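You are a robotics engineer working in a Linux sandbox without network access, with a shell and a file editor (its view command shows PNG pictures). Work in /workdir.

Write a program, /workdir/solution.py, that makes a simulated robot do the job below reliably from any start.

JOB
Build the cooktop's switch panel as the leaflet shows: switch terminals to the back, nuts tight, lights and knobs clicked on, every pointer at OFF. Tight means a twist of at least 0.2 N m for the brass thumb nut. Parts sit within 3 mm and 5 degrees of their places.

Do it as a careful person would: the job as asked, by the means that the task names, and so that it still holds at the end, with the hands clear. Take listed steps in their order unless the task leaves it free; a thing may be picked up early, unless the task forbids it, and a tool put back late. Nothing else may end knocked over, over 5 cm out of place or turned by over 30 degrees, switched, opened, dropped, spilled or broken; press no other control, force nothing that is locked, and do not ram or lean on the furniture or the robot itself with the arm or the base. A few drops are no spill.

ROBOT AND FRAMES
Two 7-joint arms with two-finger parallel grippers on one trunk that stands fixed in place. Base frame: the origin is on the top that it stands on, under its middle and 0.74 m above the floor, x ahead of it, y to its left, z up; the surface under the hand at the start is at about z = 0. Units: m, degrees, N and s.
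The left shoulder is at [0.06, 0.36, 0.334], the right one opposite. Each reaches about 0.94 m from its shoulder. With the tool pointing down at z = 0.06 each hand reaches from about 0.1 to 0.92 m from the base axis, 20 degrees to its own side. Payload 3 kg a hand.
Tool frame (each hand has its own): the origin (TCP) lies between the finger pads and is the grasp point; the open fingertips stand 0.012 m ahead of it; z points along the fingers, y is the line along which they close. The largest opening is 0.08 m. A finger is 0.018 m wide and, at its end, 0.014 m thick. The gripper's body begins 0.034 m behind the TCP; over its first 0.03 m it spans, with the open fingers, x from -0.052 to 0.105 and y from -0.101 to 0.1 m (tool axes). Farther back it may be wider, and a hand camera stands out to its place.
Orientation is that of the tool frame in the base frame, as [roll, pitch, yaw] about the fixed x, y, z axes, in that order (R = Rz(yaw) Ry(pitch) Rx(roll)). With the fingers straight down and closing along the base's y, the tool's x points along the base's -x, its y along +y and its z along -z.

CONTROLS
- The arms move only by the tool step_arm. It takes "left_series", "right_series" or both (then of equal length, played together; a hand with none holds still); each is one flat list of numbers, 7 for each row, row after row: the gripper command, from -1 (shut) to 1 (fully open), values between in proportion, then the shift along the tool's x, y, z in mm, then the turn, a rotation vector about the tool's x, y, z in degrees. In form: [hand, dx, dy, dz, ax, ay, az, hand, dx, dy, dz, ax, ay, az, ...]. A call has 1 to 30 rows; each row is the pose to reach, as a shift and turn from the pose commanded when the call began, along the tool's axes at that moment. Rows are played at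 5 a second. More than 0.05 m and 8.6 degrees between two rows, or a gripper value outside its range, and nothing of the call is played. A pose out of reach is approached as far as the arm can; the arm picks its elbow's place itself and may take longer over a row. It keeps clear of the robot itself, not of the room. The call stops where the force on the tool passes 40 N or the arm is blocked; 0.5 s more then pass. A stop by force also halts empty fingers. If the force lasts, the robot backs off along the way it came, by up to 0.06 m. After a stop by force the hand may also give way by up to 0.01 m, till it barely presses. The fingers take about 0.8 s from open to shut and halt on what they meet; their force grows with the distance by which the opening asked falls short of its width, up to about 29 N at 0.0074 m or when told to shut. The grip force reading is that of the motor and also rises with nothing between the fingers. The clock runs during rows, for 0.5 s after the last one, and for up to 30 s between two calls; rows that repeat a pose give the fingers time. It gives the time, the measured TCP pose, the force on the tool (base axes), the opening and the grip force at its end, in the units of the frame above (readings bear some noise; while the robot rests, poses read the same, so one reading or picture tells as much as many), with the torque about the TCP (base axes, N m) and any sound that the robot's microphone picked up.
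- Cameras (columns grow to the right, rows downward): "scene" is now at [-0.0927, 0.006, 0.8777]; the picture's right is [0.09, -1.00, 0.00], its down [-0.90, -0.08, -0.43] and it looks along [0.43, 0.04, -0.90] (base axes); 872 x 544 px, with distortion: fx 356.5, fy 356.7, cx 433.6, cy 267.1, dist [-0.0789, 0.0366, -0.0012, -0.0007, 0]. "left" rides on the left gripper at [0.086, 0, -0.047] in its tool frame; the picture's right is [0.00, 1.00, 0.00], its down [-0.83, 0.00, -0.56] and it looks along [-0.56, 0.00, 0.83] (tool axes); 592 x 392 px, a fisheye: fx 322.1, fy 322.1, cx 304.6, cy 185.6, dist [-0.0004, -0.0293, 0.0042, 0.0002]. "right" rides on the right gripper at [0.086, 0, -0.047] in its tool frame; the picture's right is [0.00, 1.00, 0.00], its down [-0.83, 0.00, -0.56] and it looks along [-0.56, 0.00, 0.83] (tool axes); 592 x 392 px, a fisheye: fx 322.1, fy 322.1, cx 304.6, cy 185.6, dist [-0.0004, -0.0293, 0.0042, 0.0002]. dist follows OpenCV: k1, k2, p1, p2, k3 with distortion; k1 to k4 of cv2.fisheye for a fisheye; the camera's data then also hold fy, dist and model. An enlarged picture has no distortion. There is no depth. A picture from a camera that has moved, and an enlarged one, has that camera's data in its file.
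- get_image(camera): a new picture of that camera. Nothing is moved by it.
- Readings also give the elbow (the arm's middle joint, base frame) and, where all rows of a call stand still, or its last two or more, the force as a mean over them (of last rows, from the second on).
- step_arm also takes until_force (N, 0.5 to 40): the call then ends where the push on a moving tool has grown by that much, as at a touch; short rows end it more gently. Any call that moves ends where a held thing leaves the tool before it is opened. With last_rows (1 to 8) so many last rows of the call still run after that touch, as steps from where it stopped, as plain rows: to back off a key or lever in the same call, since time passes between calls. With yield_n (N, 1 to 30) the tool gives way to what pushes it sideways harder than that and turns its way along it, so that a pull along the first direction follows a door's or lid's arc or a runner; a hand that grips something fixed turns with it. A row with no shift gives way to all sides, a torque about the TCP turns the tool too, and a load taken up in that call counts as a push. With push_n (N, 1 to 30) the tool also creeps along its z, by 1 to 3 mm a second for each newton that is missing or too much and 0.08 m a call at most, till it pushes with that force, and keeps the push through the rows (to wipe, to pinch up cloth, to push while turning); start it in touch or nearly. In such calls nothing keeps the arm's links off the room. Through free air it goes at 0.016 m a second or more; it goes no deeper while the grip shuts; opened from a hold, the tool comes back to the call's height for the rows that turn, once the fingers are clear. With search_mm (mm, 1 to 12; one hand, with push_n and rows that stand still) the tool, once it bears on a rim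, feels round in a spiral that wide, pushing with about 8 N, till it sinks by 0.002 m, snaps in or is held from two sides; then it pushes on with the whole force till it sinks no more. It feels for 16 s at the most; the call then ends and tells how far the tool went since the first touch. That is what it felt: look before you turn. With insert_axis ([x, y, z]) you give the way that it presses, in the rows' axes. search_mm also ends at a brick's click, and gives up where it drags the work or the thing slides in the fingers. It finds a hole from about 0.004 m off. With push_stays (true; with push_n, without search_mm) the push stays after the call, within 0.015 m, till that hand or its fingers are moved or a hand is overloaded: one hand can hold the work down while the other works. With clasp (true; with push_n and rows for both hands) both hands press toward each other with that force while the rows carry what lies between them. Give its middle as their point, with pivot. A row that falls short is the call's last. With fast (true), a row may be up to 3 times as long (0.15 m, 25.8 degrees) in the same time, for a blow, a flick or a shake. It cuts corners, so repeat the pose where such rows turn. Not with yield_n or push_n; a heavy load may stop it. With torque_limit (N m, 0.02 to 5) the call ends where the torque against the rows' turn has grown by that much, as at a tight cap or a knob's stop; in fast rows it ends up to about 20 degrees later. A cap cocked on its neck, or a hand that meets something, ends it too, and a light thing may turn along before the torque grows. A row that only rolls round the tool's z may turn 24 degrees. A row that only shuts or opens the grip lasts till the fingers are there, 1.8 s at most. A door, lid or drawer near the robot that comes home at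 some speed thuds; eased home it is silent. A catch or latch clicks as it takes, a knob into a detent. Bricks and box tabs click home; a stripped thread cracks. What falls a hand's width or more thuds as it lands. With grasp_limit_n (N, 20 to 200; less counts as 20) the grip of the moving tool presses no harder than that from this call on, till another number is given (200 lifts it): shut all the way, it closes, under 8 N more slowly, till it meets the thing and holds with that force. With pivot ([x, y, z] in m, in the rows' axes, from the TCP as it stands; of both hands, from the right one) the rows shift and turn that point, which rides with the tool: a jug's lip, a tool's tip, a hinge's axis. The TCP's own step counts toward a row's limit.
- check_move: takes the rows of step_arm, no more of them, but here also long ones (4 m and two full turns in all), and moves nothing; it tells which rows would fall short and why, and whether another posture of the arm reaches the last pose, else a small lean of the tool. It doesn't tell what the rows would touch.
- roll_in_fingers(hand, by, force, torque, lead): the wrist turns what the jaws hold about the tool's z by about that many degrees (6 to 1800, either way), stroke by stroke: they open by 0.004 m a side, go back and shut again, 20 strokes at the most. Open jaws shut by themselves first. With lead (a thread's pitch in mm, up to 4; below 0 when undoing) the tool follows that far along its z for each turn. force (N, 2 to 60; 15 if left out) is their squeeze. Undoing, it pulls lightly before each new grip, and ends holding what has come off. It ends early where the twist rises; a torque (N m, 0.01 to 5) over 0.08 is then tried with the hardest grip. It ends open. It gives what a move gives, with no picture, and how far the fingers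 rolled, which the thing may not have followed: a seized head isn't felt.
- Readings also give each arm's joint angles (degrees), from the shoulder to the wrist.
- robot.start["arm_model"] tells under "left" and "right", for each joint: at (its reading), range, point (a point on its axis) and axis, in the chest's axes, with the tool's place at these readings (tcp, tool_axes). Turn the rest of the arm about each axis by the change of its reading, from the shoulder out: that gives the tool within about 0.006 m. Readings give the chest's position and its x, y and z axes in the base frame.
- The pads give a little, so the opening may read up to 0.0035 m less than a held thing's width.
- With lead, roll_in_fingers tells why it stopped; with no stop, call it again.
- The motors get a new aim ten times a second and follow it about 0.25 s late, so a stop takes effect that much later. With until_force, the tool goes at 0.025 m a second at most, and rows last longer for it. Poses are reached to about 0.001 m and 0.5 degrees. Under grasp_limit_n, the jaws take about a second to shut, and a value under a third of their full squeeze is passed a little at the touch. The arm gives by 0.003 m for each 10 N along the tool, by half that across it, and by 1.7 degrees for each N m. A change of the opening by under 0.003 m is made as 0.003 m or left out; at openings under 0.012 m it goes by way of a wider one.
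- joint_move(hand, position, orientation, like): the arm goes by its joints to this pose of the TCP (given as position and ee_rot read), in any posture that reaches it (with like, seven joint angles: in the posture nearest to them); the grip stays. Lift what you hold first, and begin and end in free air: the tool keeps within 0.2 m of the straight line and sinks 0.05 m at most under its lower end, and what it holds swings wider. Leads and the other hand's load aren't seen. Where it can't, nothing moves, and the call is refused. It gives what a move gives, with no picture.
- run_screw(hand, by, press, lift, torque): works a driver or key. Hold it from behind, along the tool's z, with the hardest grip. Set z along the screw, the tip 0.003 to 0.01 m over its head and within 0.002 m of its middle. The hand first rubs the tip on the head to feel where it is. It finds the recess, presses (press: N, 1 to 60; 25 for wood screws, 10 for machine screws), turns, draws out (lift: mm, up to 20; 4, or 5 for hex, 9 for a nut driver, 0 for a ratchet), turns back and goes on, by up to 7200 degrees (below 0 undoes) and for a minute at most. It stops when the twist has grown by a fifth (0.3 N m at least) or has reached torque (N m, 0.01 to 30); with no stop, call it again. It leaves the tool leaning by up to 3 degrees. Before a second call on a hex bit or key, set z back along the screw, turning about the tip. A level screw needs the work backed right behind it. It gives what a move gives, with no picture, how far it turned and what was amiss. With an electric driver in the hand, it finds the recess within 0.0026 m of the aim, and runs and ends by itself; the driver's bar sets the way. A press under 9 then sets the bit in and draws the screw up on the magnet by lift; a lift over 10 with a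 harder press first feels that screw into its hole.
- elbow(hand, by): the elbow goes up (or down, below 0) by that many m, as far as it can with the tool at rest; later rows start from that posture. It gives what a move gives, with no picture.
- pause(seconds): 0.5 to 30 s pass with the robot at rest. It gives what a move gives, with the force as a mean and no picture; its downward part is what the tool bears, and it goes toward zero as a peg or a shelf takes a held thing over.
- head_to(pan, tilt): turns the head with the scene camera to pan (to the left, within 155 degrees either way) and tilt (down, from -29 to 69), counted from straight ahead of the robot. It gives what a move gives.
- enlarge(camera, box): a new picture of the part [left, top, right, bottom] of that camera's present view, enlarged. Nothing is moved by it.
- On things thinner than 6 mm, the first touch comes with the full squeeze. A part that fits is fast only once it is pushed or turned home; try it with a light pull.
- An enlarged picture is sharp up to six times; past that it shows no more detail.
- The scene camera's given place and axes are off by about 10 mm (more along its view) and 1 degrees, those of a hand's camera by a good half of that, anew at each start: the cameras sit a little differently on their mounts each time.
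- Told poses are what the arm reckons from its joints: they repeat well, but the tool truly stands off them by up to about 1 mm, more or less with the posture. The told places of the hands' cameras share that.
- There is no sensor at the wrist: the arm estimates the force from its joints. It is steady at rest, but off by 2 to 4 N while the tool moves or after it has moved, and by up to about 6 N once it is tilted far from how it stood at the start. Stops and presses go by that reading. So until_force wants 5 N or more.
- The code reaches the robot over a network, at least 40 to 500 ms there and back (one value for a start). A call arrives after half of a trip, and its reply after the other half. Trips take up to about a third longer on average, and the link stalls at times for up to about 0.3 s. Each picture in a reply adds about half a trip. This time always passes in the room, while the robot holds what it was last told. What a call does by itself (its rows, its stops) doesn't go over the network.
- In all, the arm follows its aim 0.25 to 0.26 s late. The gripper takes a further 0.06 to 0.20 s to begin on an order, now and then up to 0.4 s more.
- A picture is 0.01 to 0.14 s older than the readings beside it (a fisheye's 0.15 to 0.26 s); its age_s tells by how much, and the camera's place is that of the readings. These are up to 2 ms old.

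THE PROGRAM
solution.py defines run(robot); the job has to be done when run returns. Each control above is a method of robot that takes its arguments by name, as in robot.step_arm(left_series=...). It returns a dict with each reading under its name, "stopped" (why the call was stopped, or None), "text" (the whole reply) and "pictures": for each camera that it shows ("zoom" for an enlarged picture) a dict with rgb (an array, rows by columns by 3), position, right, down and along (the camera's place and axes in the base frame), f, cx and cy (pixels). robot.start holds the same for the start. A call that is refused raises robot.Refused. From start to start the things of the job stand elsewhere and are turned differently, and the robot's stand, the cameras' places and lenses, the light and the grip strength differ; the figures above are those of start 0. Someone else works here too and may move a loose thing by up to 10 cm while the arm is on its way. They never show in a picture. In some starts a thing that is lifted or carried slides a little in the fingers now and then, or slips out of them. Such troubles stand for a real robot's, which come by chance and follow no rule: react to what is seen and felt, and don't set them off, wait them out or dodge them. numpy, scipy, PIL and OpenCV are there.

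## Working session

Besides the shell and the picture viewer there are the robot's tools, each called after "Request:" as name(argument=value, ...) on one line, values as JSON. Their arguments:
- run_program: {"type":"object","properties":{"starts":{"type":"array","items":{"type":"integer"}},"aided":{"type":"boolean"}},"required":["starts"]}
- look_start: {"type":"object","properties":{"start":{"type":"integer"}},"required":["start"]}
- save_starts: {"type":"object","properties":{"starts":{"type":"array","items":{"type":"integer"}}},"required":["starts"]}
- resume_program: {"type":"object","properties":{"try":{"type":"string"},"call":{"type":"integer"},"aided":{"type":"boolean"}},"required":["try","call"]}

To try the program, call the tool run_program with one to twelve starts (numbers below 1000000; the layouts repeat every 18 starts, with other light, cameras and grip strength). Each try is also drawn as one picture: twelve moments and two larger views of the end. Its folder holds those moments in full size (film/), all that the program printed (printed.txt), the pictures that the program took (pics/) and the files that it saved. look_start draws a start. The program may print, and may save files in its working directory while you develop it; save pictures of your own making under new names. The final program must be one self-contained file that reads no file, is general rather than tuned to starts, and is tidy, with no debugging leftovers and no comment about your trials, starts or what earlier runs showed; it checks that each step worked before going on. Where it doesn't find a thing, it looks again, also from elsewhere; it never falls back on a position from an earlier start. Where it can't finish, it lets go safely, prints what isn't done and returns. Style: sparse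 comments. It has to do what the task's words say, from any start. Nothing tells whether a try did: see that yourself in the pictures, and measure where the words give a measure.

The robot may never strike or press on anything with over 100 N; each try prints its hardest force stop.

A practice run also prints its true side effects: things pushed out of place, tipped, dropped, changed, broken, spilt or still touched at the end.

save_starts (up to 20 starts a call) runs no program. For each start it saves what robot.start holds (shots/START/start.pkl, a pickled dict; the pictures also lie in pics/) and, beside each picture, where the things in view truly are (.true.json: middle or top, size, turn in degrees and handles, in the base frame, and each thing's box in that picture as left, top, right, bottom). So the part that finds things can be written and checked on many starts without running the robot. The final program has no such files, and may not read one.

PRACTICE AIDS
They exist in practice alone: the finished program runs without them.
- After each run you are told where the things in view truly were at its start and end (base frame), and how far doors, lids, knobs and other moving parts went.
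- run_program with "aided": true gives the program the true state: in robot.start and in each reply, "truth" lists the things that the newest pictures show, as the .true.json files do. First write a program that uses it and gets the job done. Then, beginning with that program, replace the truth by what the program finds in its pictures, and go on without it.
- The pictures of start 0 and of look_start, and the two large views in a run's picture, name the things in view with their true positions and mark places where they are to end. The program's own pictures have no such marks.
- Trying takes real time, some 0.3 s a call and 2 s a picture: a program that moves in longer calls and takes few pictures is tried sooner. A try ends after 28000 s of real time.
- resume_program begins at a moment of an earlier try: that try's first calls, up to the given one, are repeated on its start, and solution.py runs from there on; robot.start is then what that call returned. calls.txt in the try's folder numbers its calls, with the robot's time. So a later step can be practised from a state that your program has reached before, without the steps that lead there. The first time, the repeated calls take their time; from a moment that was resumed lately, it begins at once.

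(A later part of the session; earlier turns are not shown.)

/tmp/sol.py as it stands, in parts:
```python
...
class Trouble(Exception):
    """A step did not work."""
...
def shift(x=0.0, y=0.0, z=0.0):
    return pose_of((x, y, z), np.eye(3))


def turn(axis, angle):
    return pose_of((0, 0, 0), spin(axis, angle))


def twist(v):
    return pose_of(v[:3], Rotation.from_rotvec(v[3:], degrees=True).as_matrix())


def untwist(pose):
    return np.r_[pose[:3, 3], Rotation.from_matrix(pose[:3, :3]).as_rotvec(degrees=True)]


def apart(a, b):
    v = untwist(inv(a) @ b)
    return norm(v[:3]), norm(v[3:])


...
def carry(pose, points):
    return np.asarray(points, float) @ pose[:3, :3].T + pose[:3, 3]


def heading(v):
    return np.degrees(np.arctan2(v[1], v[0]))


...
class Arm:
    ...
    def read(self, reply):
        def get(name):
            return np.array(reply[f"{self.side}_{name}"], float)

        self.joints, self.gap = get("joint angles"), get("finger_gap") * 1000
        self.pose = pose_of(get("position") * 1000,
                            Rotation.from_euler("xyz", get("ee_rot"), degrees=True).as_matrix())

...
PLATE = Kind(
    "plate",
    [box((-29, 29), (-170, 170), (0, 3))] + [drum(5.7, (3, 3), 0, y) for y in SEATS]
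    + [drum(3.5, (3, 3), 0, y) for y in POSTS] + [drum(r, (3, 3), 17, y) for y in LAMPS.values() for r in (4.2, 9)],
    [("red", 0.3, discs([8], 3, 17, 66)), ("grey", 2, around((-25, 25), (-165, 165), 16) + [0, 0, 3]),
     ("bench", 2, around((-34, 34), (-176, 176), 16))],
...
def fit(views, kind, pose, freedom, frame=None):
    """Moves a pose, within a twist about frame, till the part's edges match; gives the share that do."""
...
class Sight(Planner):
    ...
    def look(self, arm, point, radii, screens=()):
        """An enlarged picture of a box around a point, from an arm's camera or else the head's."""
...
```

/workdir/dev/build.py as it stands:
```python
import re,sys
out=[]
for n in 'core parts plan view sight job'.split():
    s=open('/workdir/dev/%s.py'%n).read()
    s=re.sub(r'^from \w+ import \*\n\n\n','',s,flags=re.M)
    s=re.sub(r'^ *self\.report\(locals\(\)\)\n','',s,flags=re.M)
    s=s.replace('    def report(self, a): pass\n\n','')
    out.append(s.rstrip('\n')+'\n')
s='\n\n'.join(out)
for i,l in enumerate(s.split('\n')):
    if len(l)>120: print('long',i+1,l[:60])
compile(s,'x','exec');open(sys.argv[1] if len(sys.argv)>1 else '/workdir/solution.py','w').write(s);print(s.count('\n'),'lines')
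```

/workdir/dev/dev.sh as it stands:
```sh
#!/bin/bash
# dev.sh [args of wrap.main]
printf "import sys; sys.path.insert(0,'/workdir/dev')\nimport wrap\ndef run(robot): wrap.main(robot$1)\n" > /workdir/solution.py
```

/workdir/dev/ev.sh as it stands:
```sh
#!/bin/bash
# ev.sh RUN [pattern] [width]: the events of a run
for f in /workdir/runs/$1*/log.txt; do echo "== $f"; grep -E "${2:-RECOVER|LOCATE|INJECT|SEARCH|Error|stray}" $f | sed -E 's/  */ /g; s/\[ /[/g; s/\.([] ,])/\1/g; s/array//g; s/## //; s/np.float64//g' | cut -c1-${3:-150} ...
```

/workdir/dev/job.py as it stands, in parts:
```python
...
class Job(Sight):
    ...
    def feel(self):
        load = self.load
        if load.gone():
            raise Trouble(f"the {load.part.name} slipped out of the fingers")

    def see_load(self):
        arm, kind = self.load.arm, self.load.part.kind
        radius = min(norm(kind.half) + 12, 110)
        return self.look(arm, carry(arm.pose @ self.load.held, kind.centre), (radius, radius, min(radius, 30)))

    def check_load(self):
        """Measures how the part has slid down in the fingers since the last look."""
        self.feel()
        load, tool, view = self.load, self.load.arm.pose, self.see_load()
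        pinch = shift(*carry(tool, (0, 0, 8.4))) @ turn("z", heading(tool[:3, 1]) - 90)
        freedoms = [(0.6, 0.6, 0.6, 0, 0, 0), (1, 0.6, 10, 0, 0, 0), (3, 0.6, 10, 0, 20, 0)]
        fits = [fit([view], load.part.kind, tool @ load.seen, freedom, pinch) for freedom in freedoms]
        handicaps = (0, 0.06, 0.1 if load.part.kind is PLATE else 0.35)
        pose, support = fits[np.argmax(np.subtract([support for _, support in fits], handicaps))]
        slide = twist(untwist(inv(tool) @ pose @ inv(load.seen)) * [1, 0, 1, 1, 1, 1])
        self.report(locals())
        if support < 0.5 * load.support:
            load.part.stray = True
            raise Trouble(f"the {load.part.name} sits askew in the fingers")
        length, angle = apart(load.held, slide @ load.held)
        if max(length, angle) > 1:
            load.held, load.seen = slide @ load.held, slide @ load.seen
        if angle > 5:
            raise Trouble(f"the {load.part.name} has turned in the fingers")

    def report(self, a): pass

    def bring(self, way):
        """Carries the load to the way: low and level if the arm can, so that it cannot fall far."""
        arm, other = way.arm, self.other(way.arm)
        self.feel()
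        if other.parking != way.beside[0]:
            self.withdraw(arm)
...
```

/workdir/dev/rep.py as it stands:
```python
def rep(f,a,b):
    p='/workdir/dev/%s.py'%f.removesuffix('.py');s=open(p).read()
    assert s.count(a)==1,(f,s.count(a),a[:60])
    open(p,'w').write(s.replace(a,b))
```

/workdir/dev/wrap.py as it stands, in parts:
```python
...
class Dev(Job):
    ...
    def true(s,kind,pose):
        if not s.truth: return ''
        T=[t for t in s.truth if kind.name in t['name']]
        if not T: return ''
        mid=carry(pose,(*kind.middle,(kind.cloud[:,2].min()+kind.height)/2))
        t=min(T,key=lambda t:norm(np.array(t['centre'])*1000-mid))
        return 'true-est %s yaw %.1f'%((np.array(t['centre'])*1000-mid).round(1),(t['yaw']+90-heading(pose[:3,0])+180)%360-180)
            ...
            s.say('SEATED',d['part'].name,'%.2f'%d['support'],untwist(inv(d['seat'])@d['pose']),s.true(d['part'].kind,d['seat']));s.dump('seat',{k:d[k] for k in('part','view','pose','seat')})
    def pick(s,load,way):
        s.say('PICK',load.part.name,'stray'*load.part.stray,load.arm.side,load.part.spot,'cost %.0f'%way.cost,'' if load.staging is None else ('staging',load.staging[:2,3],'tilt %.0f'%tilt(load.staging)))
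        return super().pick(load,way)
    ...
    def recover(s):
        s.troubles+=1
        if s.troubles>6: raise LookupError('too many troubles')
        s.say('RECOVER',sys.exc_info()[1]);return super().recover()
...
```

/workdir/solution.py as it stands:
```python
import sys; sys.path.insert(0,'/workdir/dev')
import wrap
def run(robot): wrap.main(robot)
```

Request:
run_program(starts=[4,5,1,2], aided=true)

```text
start 4: the program ran to its end; ended at 1531 s after 757 calls; force stops 0; side effects: none; picture: runs/051_start4/film.png
truly, at the start (base frame, m): brown burner switch middle [0.307, 0.306, 0.026], turned -94.0 degrees; white burner switch middle [0.196, 0.403, 0.026], turned -14.0 degrees; brown burner switch middle [0.395, 0.283, 0.026], turned 74.0 degrees; white burner switch middle [0.331, 0.401, 0.026], turned -14.0 degrees; dial plate middle [0.454, 0.035, 0.018], turned -85.0 degrees; dial ring middle [0.386, -0.333, 0.005], turned -7.0 degrees; dial ring middle [0.203, -0.183, 0.005], turned -20.0 degrees; dial ring middle [0.181, -0.069, 0.005], turned -102.0 degrees; dial ring middle [0.235, -0.283, 0.005], turned 62.0 degrees; brass thumb nut middle [0.231, -0.361, 0.008], turned 102.0 degrees; brass thumb nut middle [0.338, -0.434, 0.008], turned 95.0 degrees; red pilot light middle [0.574, 0.335, 0.007], turned 115.0 degrees; orange pilot light middle [0.528, 0.302, 0.007], turned -50.0 degrees; burner knob middle [0.315, -0.257, 0.012], turned -101.0 degrees; burner knob middle [0.381, -0.248, 0.012], turned 166.0 degrees; burner knob middle [0.441, -0.257, 0.012], turned 97.0 degrees
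truly, at the end (base frame, m): brown burner switch middle [0.307, 0.002, 0.041], turned -90.0 degrees; white burner switch middle [0.308, -0.064, 0.041], turned -90.0 degrees; brown burner switch middle [0.308, 0.134, 0.041], turned -90.0 degrees; white burner switch middle [0.307, 0.068, 0.041], turned -90.0 degrees; dial plate middle [0.302, 0.034, 0.043], turned -90.0 degrees; dial ring middle [0.302, 0.001, 0.049], turned -8.0 degrees; dial ring middle [0.303, 0.134, 0.049], turned -50.0 degrees; dial ring middle [0.303, 0.068, 0.049], turned -13.0 degrees; dial ring middle [0.304, -0.065, 0.049], turned 62.0 degrees; brass thumb nut middle [0.303, 0.187, 0.052], turned 97.0 degrees; brass thumb nut middle [0.303, -0.117, 0.052], turned -162.0 degrees; red pilot light middle [0.32, 0.1, 0.043], turned -28.0 degrees; orange pilot light middle [0.319, -0.032, 0.043], turned -21.0 degrees; burner knob middle [0.303, 0.068, 0.066], turned -90.0 degrees; burner knob middle [0.303, 0.134, 0.066], turned -90.0 degrees; burner knob middle [0.303, 0.002, 0.066], turned -90.0 degrees
Trying again: the white switch is not where it was.
Trying again: the brown switch lies otherwise than thought.
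Trying again: the orange light lies otherwise than thought.
Trying again: the ring is not where it was.
Trying again: the ring is not where it was.
done at 1530.6 []

start 5: the program ran to its end; ended at 1947 s after 880 calls; force stops 1, the hardest at 40 N; side effects: none; picture: runs/051_start5/film.png
truly, at the start (base frame, m): brown burner switch middle [0.126, 0.205, 0.026], turned -101.0 degrees; white burner switch middle [0.243, 0.309, 0.026], turned -81.0 degrees; brown burner switch middle [0.31, 0.234, 0.026], turned -147.0 degrees; white burner switch middle [0.347, 0.357, 0.026], turned 31.0 degrees; dial plate middle [0.393, -0.013, 0.018], turned -86.0 degrees; dial ring middle [0.088, -0.038, 0.005], turned -76.0 degrees; dial ring middle [0.486, -0.376, 0.005], turned -114.0 degrees; dial ring middle [0.439, -0.45, 0.005], turned -150.0 degrees; dial ring middle [0.003, -0.225, 0.005], turned -137.0 degrees; brass thumb nut middle [0.272, -0.366, 0.008], turned 66.0 degrees; red pilot light middle [0.462, 0.358, 0.006], turned -95.0 degrees; orange pilot light middle [0.409, 0.188, 0.007], turned -62.0 degrees; burner knob middle [0.356, -0.236, 0.012], turned 3.0 degrees; burner knob middle [0.374, -0.32, 0.012], turned -146.0 degrees; burner knob middle [0.517, -0.29, 0.012], turned -96.0 degrees; burner knob middle [0.596, -0.271, 0.012], turned 29.0 degrees
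truly, at the end (base frame, m): brown burner switch middle [0.257, -0.048, 0.041], turned -90.0 degrees; white burner switch middle [0.258, -0.114, 0.041], turned -90.0 degrees; brown burner switch middle [0.257, 0.085, 0.041], turned -90.0 degrees; white burner switch middle [0.258, 0.018, 0.041], turned -90.0 degrees; dial plate middle [0.252, -0.014, 0.043], turned -90.0 degrees; dial ring middle [0.253, -0.114, 0.049], turned -102.0 degrees; dial ring middle [0.253, 0.084, 0.049], turned 8.0 degrees; dial ring middle [0.253, 0.019, 0.049], turned -90.0 degrees; dial ring middle [0.253, -0.048, 0.049], turned 164.0 degrees; brass thumb nut middle [0.253, 0.137, 0.052], turned -52.0 degrees; brass thumb nut middle [0.253, -0.167, 0.052], turned 92.0 degrees; red pilot light middle [0.269, 0.052, 0.043], turned -24.0 degrees; orange pilot light middle [0.269, -0.08, 0.043], turned -74.0 degrees; burner knob middle [0.252, 0.085, 0.066], turned -90.0 degrees; burner knob middle [0.253, 0.018, 0.066], turned -90.0 degrees; burner knob middle [0.253, -0.114, 0.066], turned -90.0 degrees
Trying again: the white switch is not where it was.
Trying again: the right arm was stopped on its way.
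Trying again: the right arm was stopped on its way.
Trying again: the red light lies otherwise than thought.
Trying again: the orange light lies otherwise than thought.
Trying again: the right arm would fall short.
Trying again: the right arm would fall short.
Trying again: no clear way for the right arm.
Trying again: the right arm would fall short.
Trying again: the right arm would fall short.
Trying again: the right arm would fall short.
Trying again: the ring lies otherwise than thought.
Trying again: the way to the knob is not clear.
done at 1947.1 []

start 1: the program ran to its end; ended at 1397 s after 719 calls; force stops 1, the hardest at 48 N; side effects: none; picture: runs/051_start1/film.png
truly, at the start (base frame, m): brown burner switch middle [0.303, 0.395, 0.026], turned -88.0 degrees; white burner switch middle [0.168, 0.486, 0.026], turned -91.0 degrees; brown burner switch middle [0.388, 0.382, 0.026], turned 160.0 degrees; white burner switch middle [0.32, 0.489, 0.026], turned 11.0 degrees; dial plate middle [0.407, 0.163, 0.018], turned -90.0 degrees; dial ring middle [0.51, 0.076, 0.005], turned 110.0 degrees; dial ring middle [0.183, -0.196, 0.005], turned 68.0 degrees; dial ring middle [0.403, -0.335, 0.005], turned -95.0 degrees; dial ring middle [0.171, 0.075, 0.005], turned 140.0 degrees; brass thumb nut middle [0.279, -0.306, 0.008], turned 173.0 degrees; brass thumb nut middle [0.282, -0.214, 0.008], turned -67.0 degrees; red pilot light middle [0.513, 0.463, 0.006], turned 5.0 degrees; orange pilot light middle [0.423, 0.484, 0.007], turned 169.0 degrees; burner knob middle [0.388, -0.103, 0.012], turned -143.0 degrees; burner knob middle [0.428, -0.193, 0.012], turned -68.0 degrees; burner knob middle [0.457, -0.106, 0.012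], turned 143.0 degrees
truly, at the end (base frame, m): brown burner switch middle [0.308, 0.102, 0.041], turned -90.0 degrees; white burner switch middle [0.308, 0.036, 0.041], turned -90.0 degrees; brown burner switch middle [0.307, 0.234, 0.041], turned -90.0 degrees; white burner switch middle [0.308, 0.168, 0.041], turned -90.0 degrees; dial plate middle [0.303, 0.135, 0.043], turned -90.0 degrees; dial ring middle [0.303, 0.168, 0.049], turned 138.0 degrees; dial ring middle [0.303, 0.036, 0.049], turned 98.0 degrees; dial ring middle [0.303, 0.234, 0.049], turned 23.0 degrees; dial ring middle [0.303, 0.102, 0.049], turned 107.0 degrees; brass thumb nut middle [0.303, -0.017, 0.052], turned -174.0 degrees; brass thumb nut middle [0.303, 0.287, 0.052], turned 18.0 degrees; red pilot light middle [0.32, 0.201, 0.043], turned -42.0 degrees; orange pilot light middle [0.32, 0.069, 0.043], turned -43.0 degrees; burner knob middle [0.303, 0.168, 0.066], turned -90.0 degrees; burner knob middle [0.304, 0.102, 0.066], turned -90.0 degrees; burner knob middle [0.303, 0.036, 0.066], turned -90.0 degrees
Trying again: the brown switch lies otherwise than thought.
Trying again: the white switch lies otherwise than thought.
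Trying again: the way to the red light is not clear.
Trying again: the right arm was stopped on its way.
done at 1396.7 []

start 2: the program ran to its end; ended at 1389 s after 753 calls; force stops 2, the hardest at 54 N; side effects: none; picture: runs/051_start2/film.png
truly, at the start (base frame, m): brown burner switch middle [0.146, -0.219, 0.026], turned 110.0 degrees; white burner switch middle [0.287, -0.16, 0.026], turned -132.0 degrees; brown burner switch middle [0.399, -0.228, 0.026], turned 77.0 degrees; white burner switch middle [0.369, -0.065, 0.026], turned -69.0 degrees; dial plate middle [0.454, -0.494, 0.018], turned -100.0 degrees; dial ring middle [0.196, -0.918, 0.005], turned -43.0 degrees; dial ring middle [0.19, -0.628, 0.005], turned -6.0 degrees; dial ring middle [0.269, -0.811, 0.005], turned -36.0 degrees; dial ring middle [0.308, -0.962, 0.005], turned -7.0 degrees; brass thumb nut middle [0.179, -0.842, 0.008], turned -134.0 degrees; brass thumb nut middle [0.276, -0.875, 0.008], turned -30.0 degrees; red pilot light middle [0.415, -0.135, 0.007], turned 127.0 degrees; orange pilot light middle [0.458, -0.285, 0.007], turned -120.0 degrees; burner knob middle [0.37, -0.72, 0.012], turned -67.0 degrees; burner knob middle [0.458, -0.815, 0.012], turned 39.0 degrees; burner knob middle [0.514, -0.734, 0.012], turned -161.0 degrees
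truly, at the end (base frame, m): brown burner switch middle [0.308, -0.498, 0.041], turned -90.0 degrees; white burner switch middle [0.308, -0.564, 0.041], turned -90.0 degrees; brown burner switch middle [0.308, -0.366, 0.041], turned -90.0 degrees; white burner switch middle [0.307, -0.432, 0.041], turned -90.0 degrees; dial plate middle [0.303, -0.465, 0.043], turned -90.0 degrees; dial ring middle [0.303, -0.498, 0.049], turned 15.0 degrees; dial ring middle [0.303, -0.564, 0.049], turned 84.0 degrees; dial ring middle [0.304, -0.366, 0.049], turned 140.0 degrees; dial ring middle [0.303, -0.432, 0.049], turned -161.0 degrees; brass thumb nut middle [0.303, -0.617, 0.052], turned -86.0 degrees; brass thumb nut middle [0.303, -0.313, 0.052], turned -121.0 degrees; red pilot light middle [0.32, -0.399, 0.043], turned -17.0 degrees; orange pilot light middle [0.32, -0.531, 0.043], turned -53.0 degrees; burner knob middle [0.303, -0.498, 0.066], turned -90.0 degrees; burner knob middle [0.303, -0.366, 0.066], turned -90.0 degrees; burner knob middle [0.303, -0.564, 0.066], turned -90.0 degrees
Trying again: the fingers did not get hold of the white switch.
Trying again: the white switch is not where it was.
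Trying again: a part slipped out of the fingers.
Trying again: the knob lies otherwise than thought.
done at 1388.4 []
```

```bash
cd /workdir; cp -r dev dev_old9; python dev/build.py /workdir/best_051.py; for r in 4 5 1 2; do echo == $r; grep -n -B3 -A2 -E "passed its limit|stopped on its way" runs/051_start$r/log.txt | cut -c1-210; done
```

```text
2033 lines
== 4
== 5
225-[190 380s] ## LINE [[271, -366, 35], [419, -381, 35], [431, -235, 45], [362, -92, 40], [293, 51, 87], [252, 137, 87]]
226-[191 388s] step_arm r  [ 368.7 -106.4   43.4] gap 24.5 F [-0.2 -0.1  0.9] Tz -0.01  
227-[192 390s] step_arm r  [ 365.3 -100.3   40.5] gap 24.5 F [0.  0.  0.4] Tz -0.01  
228:[192 390s] ## RECOVER the right arm was stopped on its way
229-[193 390s] step_arm r  [ 364.1 -101.    48.6] gap 24.5 F [-0.4  0.2  0.1] Tz 0.03  
230-[194 390s] check_move right hand would fall short: row 3, 4, 5, 6, 7, 8, 9, 10, 11, 12, 13, 14, 15, 16, 17, 18, 19, 20, 21, 22, 23 (row 3: joint 6, 7 at its end (1 is at the shoulder); short by 0.017 m and 
--
354-[314 652s] ## LINE [[203, -482, 36], [350, -521, 36], [399, -373, 36], [448, -224, 99], [329, -179, 66], [252, -167, 84]]
355-[315 660s] step_arm r  [ 443.6 -238.7   86. ] gap 24.1 F [-1.8  0.2 -0.2] Tz 0.06  
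356-[316 661s] step_arm r  [ 445.3 -232.2   91.3] gap 24.1 F [-1.2  0.3 -0.2] Tz 0.02  
357:[316 661s] ## RECOVER the right arm was stopped on its way
358-[317 662s] step_arm r  [ 444.1 -232.4   98.7] gap 24.1 F [-0.8  0.3 -1. ] Tz 0.13  
359-[318 662s] ## LINE [[444, -232, 99], [402, -189, 45], [342, -174, 45], [282, -166, 84], [252, -167, 87]]
--
802-[700 1644s] ## NOTE | ring [ 87. -38.   0.] 0 sc0.82 true-est [ 0.9 -0.5  0.8] yaw 14.0
803-[702 1648s] step_arm r  [163.7 -58.4 103.2] gap 0.0 F [-0.5  1.4  0.1] Tz 0.33  
804-[703 1651s] step_arm r  [ 98.2 -34.5  28.4] gap 0.0 F [-1.3  1.2 -0.1] Tz 0.33  
805:[704 1654s] step_arm r  [ 119.5 -101.1   23.8] gap 0.9 F [-2.  1.  0.] Tz 0.39 stopped in row 10 (right hand): the force on the tool passed its limit at 40 N (the readings are from after th 
806-[705 1657s] step_arm r  [ 173.5 -148.7  103.5] gap 0.0 F [-0.5  1.5 -0.1] Tz 0.2  
807-[705 1657s] ## DRAWN True [ 107.63 -101.74]
== 1
756-[674 1297s] ## GRASPED knob 0.76 [-0.5 -0.1  0.2  0.4] true-est [-0.9 -0.6  0.2] yaw -0.3
757-[675 1299s] step_arm r  [ 457.6 -105.3   35. ] gap 9.5 F [ 1.   1.2 -1.2] Tz -0.11  
758-[676 1299s] ## LINE [[458, -105, 36], [437, -60, 36], [406, -22, 56], [367, 7, 81], [322, 28, 102], [304, 37, 102]]
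759:[677 1302s] step_arm r  [434.8 -54.9  36.4] gap 0.0 F [1.6 0.3 0.4] Tz -0.03 stopped in row 8 (right hand): the force on the tool passed its limit at 48 N (the readings are from after the 
760:[677 1302s] ## RECOVER the right arm was stopped on its way
761-[678 1303s] step_arm r  [434.9 -54.9  36.5] gap 18.0 F [1.6 0.3 0.4] Tz -0.02  
762-[679 1304s] step_arm r  [434.9 -55.3 103.3] gap 18.0 F [1.2 0.9 0.2] Tz 0.07  
== 2
509-[465 949s] joint_move r  [ 319.6 -531.1  102.7] gap 21.7 F [ 2.7 -2.3 -0.3] Tz 0.03  J[ -32.   -7.   -2.  172.   -0.   16. -123.]
510-[467 951s] step_arm r  [ 319.9 -531.3  102.9] gap 0.0 F [ 2.6 -2.4 -0.3] Tz 0.03  
511-[468 952s] step_arm r  [ 320.2 -531.5   72.1] gap 0.0 F [ 1.3 -0.1 -0.6] Tz -0.04  
512:[469 955s] step_arm r {'until_force': 18} [ 321.2 -531.6   67.1] gap 0.2 F [ 2.6 -1.1  1. ] Tz 0.07 stopped in row 8 (right hand): the force on the tool passed its limit at 46 N (the readings are from after
513-[470 956s] step_arm r  [ 319.4 -530.8  102.8] gap 0.0 F [ 1.3 -2.4 -1.2] Tz -0.17  
514-[471 958s] step_arm r  [ 319.6 -530.8  102.6] gap 79.6 F [ 1.3 -2.2 -1.1] Tz -0.16  
--
631-[567 1112s] ## LOAD ring 0.78 [ 3.  -0.6 -2.5 -0. ] 0.78 [ 3.1 -0.6 -2.5 -0. ] 0.80 [ 2.4 -0.5 -1.9 -1.1] true-est [0.  0.6 1.4] yaw 46.1
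632-[568 1114s] step_arm r  [ 305.2 -501.2   82.4] gap 40.1 F [2.3 0.2 0. ] Tz 0.01  
633-[569 1116s] step_arm r {'until_force': 6} [ 305.1 -501.    63.2] gap 40.1 F [ 1.1 -0.8 -0.3] Tz 0.03 stopped in row 10 (right hand): TOUCH 
634:[570 1124s] step_arm r {'push_n': 8, 'search_mm': 4, 'insert_axis': [0.0017453283658983086, 0.0034906460986588498, 0.9999923845803573]} [ 302.8 -497.3   56.6] gap 40.1 F [ 1.7 -2.3  0.5] Tz -0.09 stopped in
635:[570 1124s]    TEXT ["right joints allow a turn about the tool's z of: [140.0, -210.0]", 'the right tool went since the first touch: [-0.0027, 0.0036, -0.005]', 'stops so far: 2, the hardest at 54 N', 'stop
636-[571 1126s] step_arm r  [ 301.4 -497.9   56.7] gap 50.9 F [-3.3 -3.1 16.8] Tz -0.11  
637-[572 1128s] step_arm r  [ 302.9 -497.9  107.6] gap 50.2 F [ 1.3 -0.1  0.4] Tz 0.02  
```

```bash
cd /workdir; for r in 4 5 1 2; do echo == $r; grep -E "until_force': (18|28|34)" runs/051_start$r/log.txt | sed -E 's/.*step_arm ([lr]).*force.: ([0-9]+)\} \[[^]]* ([0-9.]+) *\] gap.*F (\[[^]]*\]) Tz [-0-9.]+ (stopped in row [0-9]+)?[^h]*(hand\): TOUCH)? *(heard.*)?/\2:\3 \7/' | paste -sd'|' | cut -c1-400; grep "torque_limit" runs/051_start$r/log.txt | sed -E 's/.*gap ([0-9.]+) .*Tz [-0-9.]+ (stopped)?.*/\1\2/' | paste -sd' '; done
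```

```text
== 4
18:67.2 ht hand): TOUCH heard: snap |18:67.2 heard: snap |18:91.6 |28:90.4 heard: snap |18:90.9 heard: snap |18:91. ht hand): TOUCH heard: snap 
24.0 24.0 24.0 24.3 24.3 24.3 24.0 24.3 24.0 24.0 24.0 24.0 24.0 24.0 24.0 24.0 24.0 24.3 24.3 24.6 24.3 24.6 24.3 24.6 24.3 24.6 24.3 24.3 24.0 24.0 24.0 24.0 24.0 24.0 24.0 24.0 24.0 24.0 24.0 24.0 24.0 24.0 24.0 24.0 24.3 24.6 24.6 24.3 24.6 24.3 24.6 24.3
== 5
18:68.2 |28:67.4 heard: snap |18:68.4 |28:67.4 heard: snap |18:91.7 |28:90.5 heard: snap |18:91.6 |28:90.4 heard: snap |18:91.6 ht hand): TOUCH |28:90.4 ht hand): TOUCH heard: snap |18:90.6 ht hand): TOUCH heard: snap 
24.1 24.1 24.1 24.1 24.1 24.1 24.1 24.1 24.1 24.1 24.1 24.1 24.1 24.1 24.1 24.1 24.1 24.1 24.3 24.9 24.3 24.9 24.3 24.7 24.3 24.5 24.1 24.1 24.1 24.1 24.1 24.1 24.1 24.1 24.1 24.1 24.1 24.1 24.1 24.1 24.1 24.1 24.1 24.1 24.9 24.3 24.5 24.5 24.3 24.9 24.3 24.9
== 1
18:67.5 ht hand): TOUCH heard: snap |18:67.6 heard: snap |18:91.6 ht hand): TOUCH |28:90.5 ht hand): TOUCH heard: snap |18:91.7 ht hand): TOUCH |28:90.6 ht hand): TOUCH heard: snap |18:91.8 ht hand): TOUCH |28:90.6 ht hand): TOUCH heard: snap |18:91.7 ht hand): TOUCH |28:90.5 ht hand): TOUCH heard: snap 
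24.2 24.2 24.2 24.2 24.2 24.2 24.2 24.2 24.2 24.2 24.2 24.2 24.2 24.2 24.2 24.2 24.2 24.2 24.2 24.6 24.4 24.2 24.6 24.2 24.6 24.2 24.2 24.2 24.2 24.2 24.2 24.2 24.2 24.2 24.2 24.2 24.2 24.2 24.2 24.2 24.2 24.2 24.2 24.2 24.4 24.4 24.2 24.6 24.2 24.6 24.2 24.4
== 2
18:67.7 ht hand): TOUCH heard: snap |18:67.1 ht hand): the force on the tool passed its limit at 46 N (the readings are from after the heard: snap |18:91.5 ht hand): TOUCH |28:90.6 ht hand): TOUCH heard: snap |18:90.4 ht hand): TOUCH heard: snap |18:91.8 ht hand): TOUCH |28:90.4 ht hand): TOUCH heard: snap |18:90.6 ht hand): TOUCH heard: snap 
24.9 24.9 24.9 24.9 24.9 24.9 24.9 24.9 24.9 24.9 24.9 24.9 24.9 24.9 24.9 24.9 24.9 24.9 24.9 24.3 24.9 24.5 24.7 24.9 24.3 24.9 24.3 24.3 24.3 24.3 24.3 24.3 24.3 24.3 24.3 24.3 24.3 24.3 24.3 24.3 24.3 24.3 24.3 24.3 24.9 24.5 24.5 24.9 24.3 24.9 24.3 24.9
```

View /workdir/runs/051_start5/film.png

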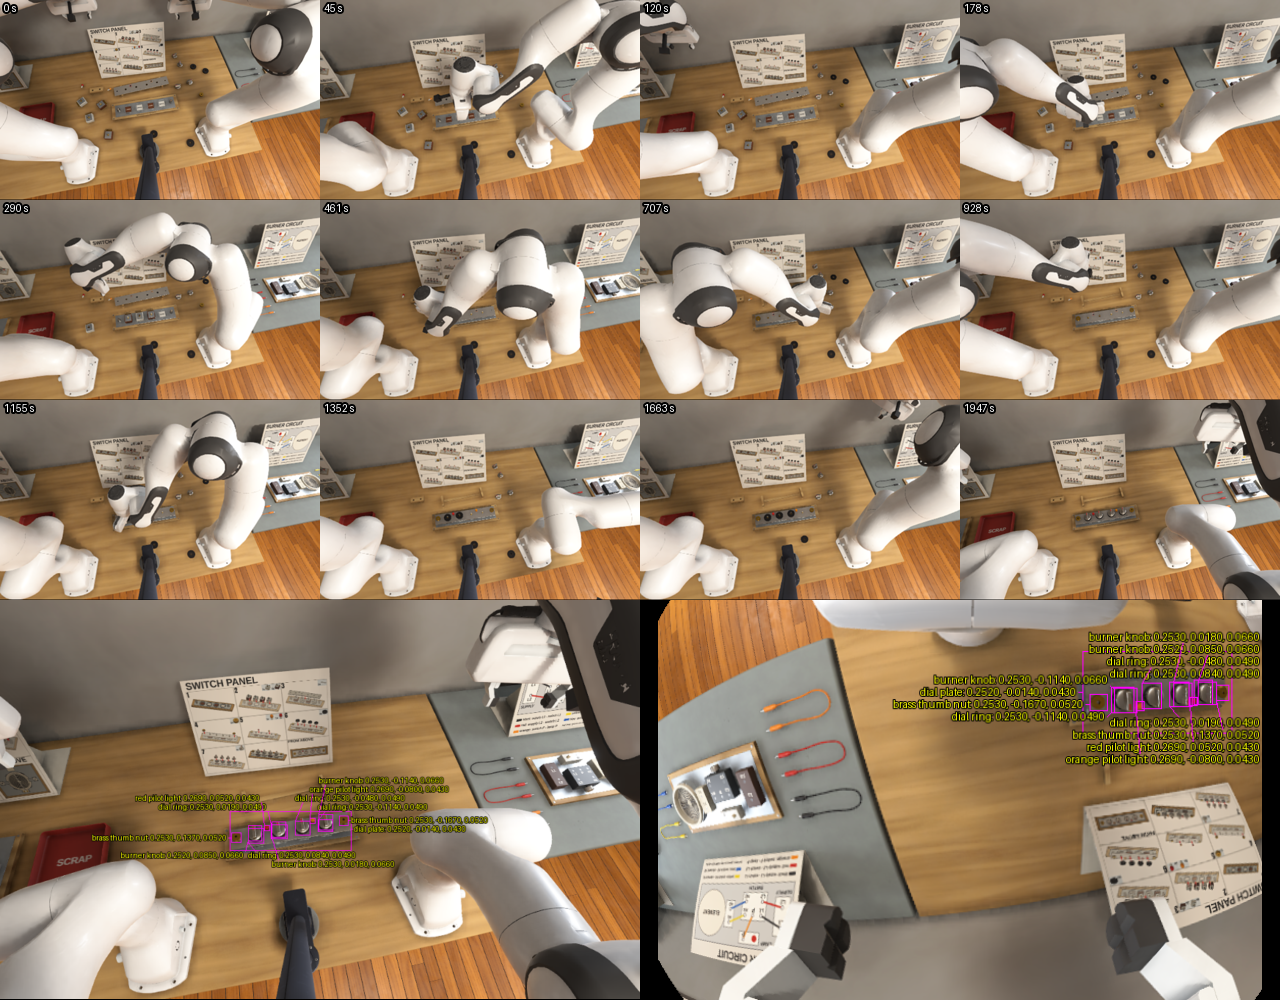

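```bash
cd /workdir; python - <<'E'
import re,glob,numpy as np
for f in sorted(glob.glob('runs/0[345]*/log.txt')):
    if f<'runs/036': continue
    for l in open(f):
        if '## LOAD' in l:
            v=[np.array(x.split(),float) for x in re.findall(r'\[([^\]]*)\]',l.split('LOAD')[1])]
            s=[float(x) for x in re.findall(r'(\d\.\d\d) \[',l)]
            if len(s)<3: continue
            k=np.argmax(np.subtract(s,(0,.06,.1 if 'plate' in l else .35)))
            if abs(v[k][[0,2,3]]).max()>1.4 or (len(v)>3 and abs(v[3]).max()>2.5): print(f[5:-8],l.split('LOAD')[1].split(' 0.')[0],k,s,v[k],v[3] if len(v)>3 else '')
E
```

```text
037_start0  white switch 0 [0.61, 0.6, 0.7] [-0.3 -0.5 -1.5 -0. ] [-0.9  0.2  0.6]
037_start1  brown switch 0 [0.54, 0.54, 0.6] [-0.8  0.6  2.4 -0. ] [ 0.  -0.1 -1.5]
039_start0  red light 0 [0.65, 0.51, 0.62] [-1.9 -0.1 -0.3 -0. ] [-0.4 -0.4 -0.8]
039_start0  orange light 0 [0.73, 0.73, 0.69] [-2.3 -0.7  2.3 -0. ] [ 0.9  0.1 -0.8]
039_start0  orange light 0 [0.69, 0.69, 0.85] [ 2.8 -0.7 -1.6 -0. ] [ 3.5 -2.4 -1.1]
039_start0  orange light 0 [0.8, 0.79, 0.93] [-4.5 -0.5  2.4 -0. ] [ 0.2 -0.3 -0.2]
039_start0  orange light 0 [0.71, 0.71, 0.86] [ 3.6 -0.3 -2.8  0. ] [ 3.7 -3.8 -1. ]
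039_start0  ring 0 [0.72, 0.72, 0.74] [-1.6  0.4  0.2 -0. ] [-0.1  0.8  0.9]
039_start0  knob 0 [0.77, 0.77, 0.4] [-1.8 -0.8 -0.1  0. ] [-1.1  0.5  0.5]
039_start0  knob 0 [0.78, 0.77, 0.36] [-0.8  0.2 -0.1 -0. ] [  0.2  65.2 -24.1]
039_start8  brown switch 0 [0.56, 0.6, 0.68] [-0.5 -0.6 -2.8 -0. ] [-0.4  0.5  2.1]
039_start8  red light 0 [0.65, 0.66, 0.65] [-3.1  1.5  1.   0. ] [ 0.2  0.1 -0.6]
039_start8  red light 0 [0.58, 0.58, 0.79] [ 2.9  1.4 -1.1 -0. ] [ 0.2  0.3 -1.7]
039_start8  red light 0 [0.6, 0.61, 0.61] [ 0.   1.2  0.1 -0. ] [-1.9 -2.6  0. ]
039_start8  ring 1 [0.29, 0.36, 0.64] [-5.6 -0.7  3.3 -0. ] [-0.2  0.2  0.9]
041_start3  ring 0 [0.64, 0.64, 0.63] [-1.7  0.1  0.6 -0. ] [ 1.1 -0.8  0.8]
041_start8  white switch 0 [0.69, 0.7, 0.75] [-1.6 -0.  -0.2 -0. ] [-0.4  0.7  0.6]
041_start8  red light 1 [0.53, 0.76, 0.79] [-1.7  0.9 -0.7 -0. ] [ 0.3 -0.5  0.5]
041_start8  orange light 0 [0.76, 0.82, 0.64] [-1.5  0.8  0.6 -0. ] [-0.1  0.  -0.1]
041_start8  ring 0 [0.8, 0.8, 0.78] [ 2.4  0.7 -1.3 -0. ] [ 0.8 -0.3  0.2]
047_start13  orange light 0 [0.74, 0.75, 0.68] [ 2.4 -0.7 -1.6 -0. ] [-0.2  0.  -0.2]
047_start13  knob 0 [0.8, 0.8, 0.79] [-1.1 -0.  -0.2 -0. ] [  0.6  67.1 -23.6]
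048_start5  nut 0 [0.92, 0.92, 0.9] [ 1.5 -1.3  0.7  0. ] [-0.4  0.8 -0.1]
051_start1  red light 0 [0.64, 0.64, 0.64] [-0.4  0.6  2.2  0. ] [-0.2 -0.5 -1.7]
051_start1  knob 0 [0.69, 0.68, 0.75] [-0.3 -0.4 -0.6  0. ] [  83.8 -337.3  -77.7]
051_start1  knob 0 [0.8, 0.79, 0.43] [ 1.6 -0.1 -0.1  0. ] [1.5 0.2 0.3]
051_start2  ring 0 [0.83, 0.82, 0.83] [-1.9  1.1  0.9  0. ] [ 0.5 -0.9  0.4]
051_start2  ring 0 [0.78, 0.78, 0.8] [ 3.  -0.6 -2.5 -0. ] [0.  0.6 1.4]
051_start2  knob 0 [0.75, 0.75, 0.75] [ 0.9 -0.3 -0.1 -0. ] [  0.1  66.8 -40. ]
051_start4  ring 0 [0.77, 0.77, 0.87] [ 2.9  0.1 -0.9  0. ] [-0.   0.4  0.2]
051_start4  ring 0 [0.75, 0.75, 0.83] [ 3.   0.2 -1.3  0. ] [-0.3 -0.   0.6]
051_start4  knob 0 [0.8, 0.8, 0.35] [1.8 0.5 0.1 0. ] [ -0.8  67.  -24.2]
051_start5  knob 0 [0.84, 0.84, 0.79] [ 1.5 -0.3 -0.3 -0. ] [  1.1  66.  -23.3]
```

```bash
cd /workdir; grep -n "heard" runs/051_start4/log.txt | cut -c1-200; dev/ev.sh 051_start5 "RECOVER|DRAW|PICK ring|SEARCH|CHECKPOINT 1[0-3]" 170; sed -n 760,790p runs/051_start1/log.txt | grep "##" | cut -c1-200; sed -n 1,195p dev/view.py | grep -n "def fit" -A48
```

```text
511:[464 987s] step_arm r {'until_force': 18} [321.  100.6  67.2] gap 0.0 F [ 0.1 -1.   1.4] Tz -0.13 stopped in row 12 (right hand): TOUCH heard: snap 
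571:[519 1077s] step_arm l {'until_force': 18} [319.4 -31.5  67.2] gap 0.0 F [-0.8 -1.8  0.3] Tz -0.08 stopped in row 11 (left hand): TOUCH heard: snap 
729:[643 1321s] step_arm l {'push_n': 8, 'search_mm': 4, 'insert_axis': [-0.0, -0.0017453283658983227, 0.9999984769132877]} [303.7 134.4  77.9] gap 9.6 F [-1.1 -2.1  1.4] Tz -0.12 stopped in row 3 (le
730:[643 1321s]    TEXT ["left joints allow a turn about the tool's z of: [240.0, -80.0]", 'the left tool went since the first touch: [0.0009, 0.0013, -0.0009]', 'heard: snap', 'stopped in row 3 (left
761:[671 1363s] step_arm l {'until_force': 28} [303.   67.1  90.4] gap 0.0 F [-1.2 -1.1 -2.1] Tz -0.14 stopped in row 9 (left hand): TOUCH heard: snap 
790:[697 1403s] step_arm l {'until_force': 18} [302.6   1.   90.9] gap 0.0 F [ 0.3 -1.5 -0.7] Tz -0.19 stopped in row 10 (left hand): TOUCH heard: snap 
847:[750 1518s] step_arm r {'until_force': 18} [304.5 -64.7  91. ] gap 0.0 F [ 0.8 -0.5  1.5] Tz 0.05 stopped in row 8 (right hand): TOUCH heard: snap 
== /workdir/runs/051_start5/log.txt
[87 192s] RECOVER the white switch is not where it was
[192 390s] RECOVER the right arm was stopped on its way
[316 661s] RECOVER the right arm was stopped on its way
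[442 956s] RECOVER the red light lies otherwise than thought
[492 1041s] RECOVER the orange light lies otherwise than thought
[524 1101s] PICK ring right [489.09 -385.15] cost 29 
[551 1161s] CHECKPOINT 10 call 551 19:08:45
[551 1161s] PICK ring right [437.71 -449.83] cost 6 
[572 1197s] CHECKPOINT 11 call 572 19:09:29
[572 1197s] PICK ring right [3.98 -225.06] cost 131 ('staging', ([451.49, -476.33]), 'tilt 0')
[580 1223s] RECOVER the right arm would fall short
[580 1223s] PICK ring right [3.98 -225.06] cost 181 ('staging', ([451.49, -476.33]), 'tilt 0')
[594 1282s] RECOVER the right arm would fall short
[594 1282s] DRAW ring [3.98 -225.06]
[594 1282s] RECOVER no clear way for the right arm
[594 1282s] DRAW ring [3.98 -225.06]
[600 1323s] RECOVER the right arm would fall short
[600 1323s] DRAW ring [3.98 -225.06]
[608 1369s] RECOVER the right arm would fall short
[608 1369s] DRAW ring [3.98 -225.06]
[610 1391s] RECOVER the right arm would fall short
[610 1391s] DRAW ring [3.98 -225.06]
[621 1436s] DRAWN True [-3 -210.91]
[621 1436s] PICK ring right [-3 -210.91] cost 101 ('staging', ([451.49, -476.33]), 'tilt 0')
[647 1512s] PICK ring right [451.49 -476.33] cost 7 
[670 1550s] CHECKPOINT 12 call 670 19:18:17
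[670 1550s] SEARCH ring False
[671 1552s] CHECKPOINT 12 call 671 19:18:18
[695 1624s] DRAW ring [86.81 -37.79]
[705 1657s] DRAWN True [107.63 -101.74]
[705 1657s] PICK ring left [107.63 -101.74] cost 41 
[713 1675s] RECOVER the ring lies otherwise than thought
[713 1675s] PICK ring left [108.58 -99.16] cost 15 
[734 1713s] CHECKPOINT 13 call 734 19:21:31
[796 1821s] RECOVER the way to the knob is not clear
[867 1940s] RECOVER None
[677 1302s] ## RECOVER the right arm was stopped on its way
[679 1304s] ## SEARCH knob [434.99 -54.6   12.8 ]
[680 1306s] ## CHECKPOINT 16 call 680 19:12:35
[687 1317s] ## LOCATE knob [435. -55.  10.] 3 0.61 (array([435., -67.,  -0.]), 'tilt 1') 31s []
[687 1317s] ## NOTE | knob [435. -67.   0.] -95 sc0.53 true-est [-0.5 -0.8  0.2] yaw -0.2
[687 1317s] ## PICK knob  right [434.53 -67.23] cost 11 
[690 1350s] ## NOTE | knob [435. -67.   0.] -96 sc0.68 true-est [-0.8 -1.   0.2] yaw 0.6
[696 1358s] ## GRASPED knob 0.70 [-0.2 -0.5  0.4  0.3] true-est [-0.9 -1.   0.2] yaw -0.3
[698 1360s] ## LINE [[435, -67, 35], [413, -30, 44], [383, 0, 70], [343, 19, 101], [304, 37, 101], [304, 37, 101]]
[700 1364s] ## LOAD knob 0.80 [ 1.6 -0.1 -0.1  0. ] 0.79 [ 1.6 -0.1 -0.1  0. ] 0.43 [  4.4  -0.1   3.2 -22. ] true-est [1.5 0.2 0.3] yaw -0.7
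176:def fit(views, kind, pose, freedom, frame=None):
177-    """Moves a pose, within a twist about frame, till the part's edges match; gives the share that do."""
178-    freedom = np.array(freedom, float)
179-    frame = pose if frame is None else frame
180-
181-    def moved(v):
182-        return frame @ twist(v * freedom) @ inv(frame) @ pose
183-
184-    def misfit(v):
185-        return np.concatenate([0.3 * v] + [view.misfit(traced, moved(v)) for view, traced in zip(views, traces)])
186-
187-    v = np.zeros(6)
188-    for spread in (1, 0.3):
189-        profiles = [view.profiles(kind, moved(v), [moved(v + 0.01 * e) for e in np.eye(6)], spread) for view in views]
190-        v = v + best_of(lambda trials: sum(profile(trials).mean(1) for profile in profiles), np.zeros(6),
191-                        spread * (freedom > 0), 2500)[0]
192-    for _ in range(2):
193-        traces = [view.trace(kind, moved(v)) for view in views]
194-        v = least_squares(misfit, v, loss="cauchy", f_scale=0.3).x
195-    return moved(v), np.mean([view.trace(kind, moved(v))[4] for view in views])
```

```bash
cd /workdir; python - <<'E'
import sys;sys.path.insert(0,'dev')
s=open('dev/job.py').read()
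a=s.index('    def check_load(');b=s.index('    def report(')
s=s[:a]+'''    def check_load(self):
        """Measures how the part has slid down or swung in the fingers since the last look."""
        self.feel()
        load, tool, view = self.load, self.load.arm.pose, self.see_load()
        kind, before = load.part.kind, tool @ load.seen
        pinch = shift(*carry(tool, (0, 0, 8.4))) @ turn("z", heading(tool[:3, 1]) - 90)
        freedoms = [(0.6, 0.6, 0.6, 0, 0, 0), (1, 0.6, 10, 0, 0, 0), (3, 0.6, 10, 0, 20, 0)]
        fits = [fit([view], kind, before, freedom, pinch) for freedom in freedoms]
        best = np.argmax(np.subtract([support for _, support in fits], (0, 0.06, 0.1 if kind is PLATE else 0.35)))
        pose, support = fits[best]
        self.report(locals())
        if support < 0.5 * load.support:
            load.part.stray = True
            raise Trouble(f"the {kind.name} sits askew in the fingers")
        if best < 2:
            # Only the shift across the line of sight can be trusted.
            sight = carry(before, kind.centre) - view.pose[:3, 3]
            up = (0, 0, 1) - sight * sight[2] / (sight @ sight)
            pose = shift(z=min((pose - before)[:3, 3] @ up / (up @ up + 0.03), 0)) @ before
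        slide = twist(untwist(inv(tool) @ pose @ inv(load.seen)) * [1, 0, 1, 1, 1, 1])
        length, angle = apart(load.held, slide @ load.held)
        if max(length, angle) > 1.5:
            load.held, load.seen = slide @ load.held, slide @ load.seen
        if angle > 5:
            raise Trouble(f"the {kind.name} has turned in the fingers")

'''+s[b:]
open('dev/job.py','w').write(s)
from rep import rep
rep('wrap',"    def pick(s,load,way):","""    def check_load(s):
        h=s.load.held;super().check_load()
        if s.load.held is not h: s.say('SLID',untwist(s.load.held@inv(h)),s.true(s.load.part.kind,s.load.arm.pose@s.load.held))
    def pick(s,load,way):""")
rep('wrap',"if s.troubles>6","if s.troubles>12")
E
python dev/build.py /tmp/sol.py; dev/dev.sh
```

```text
2039 lines
```

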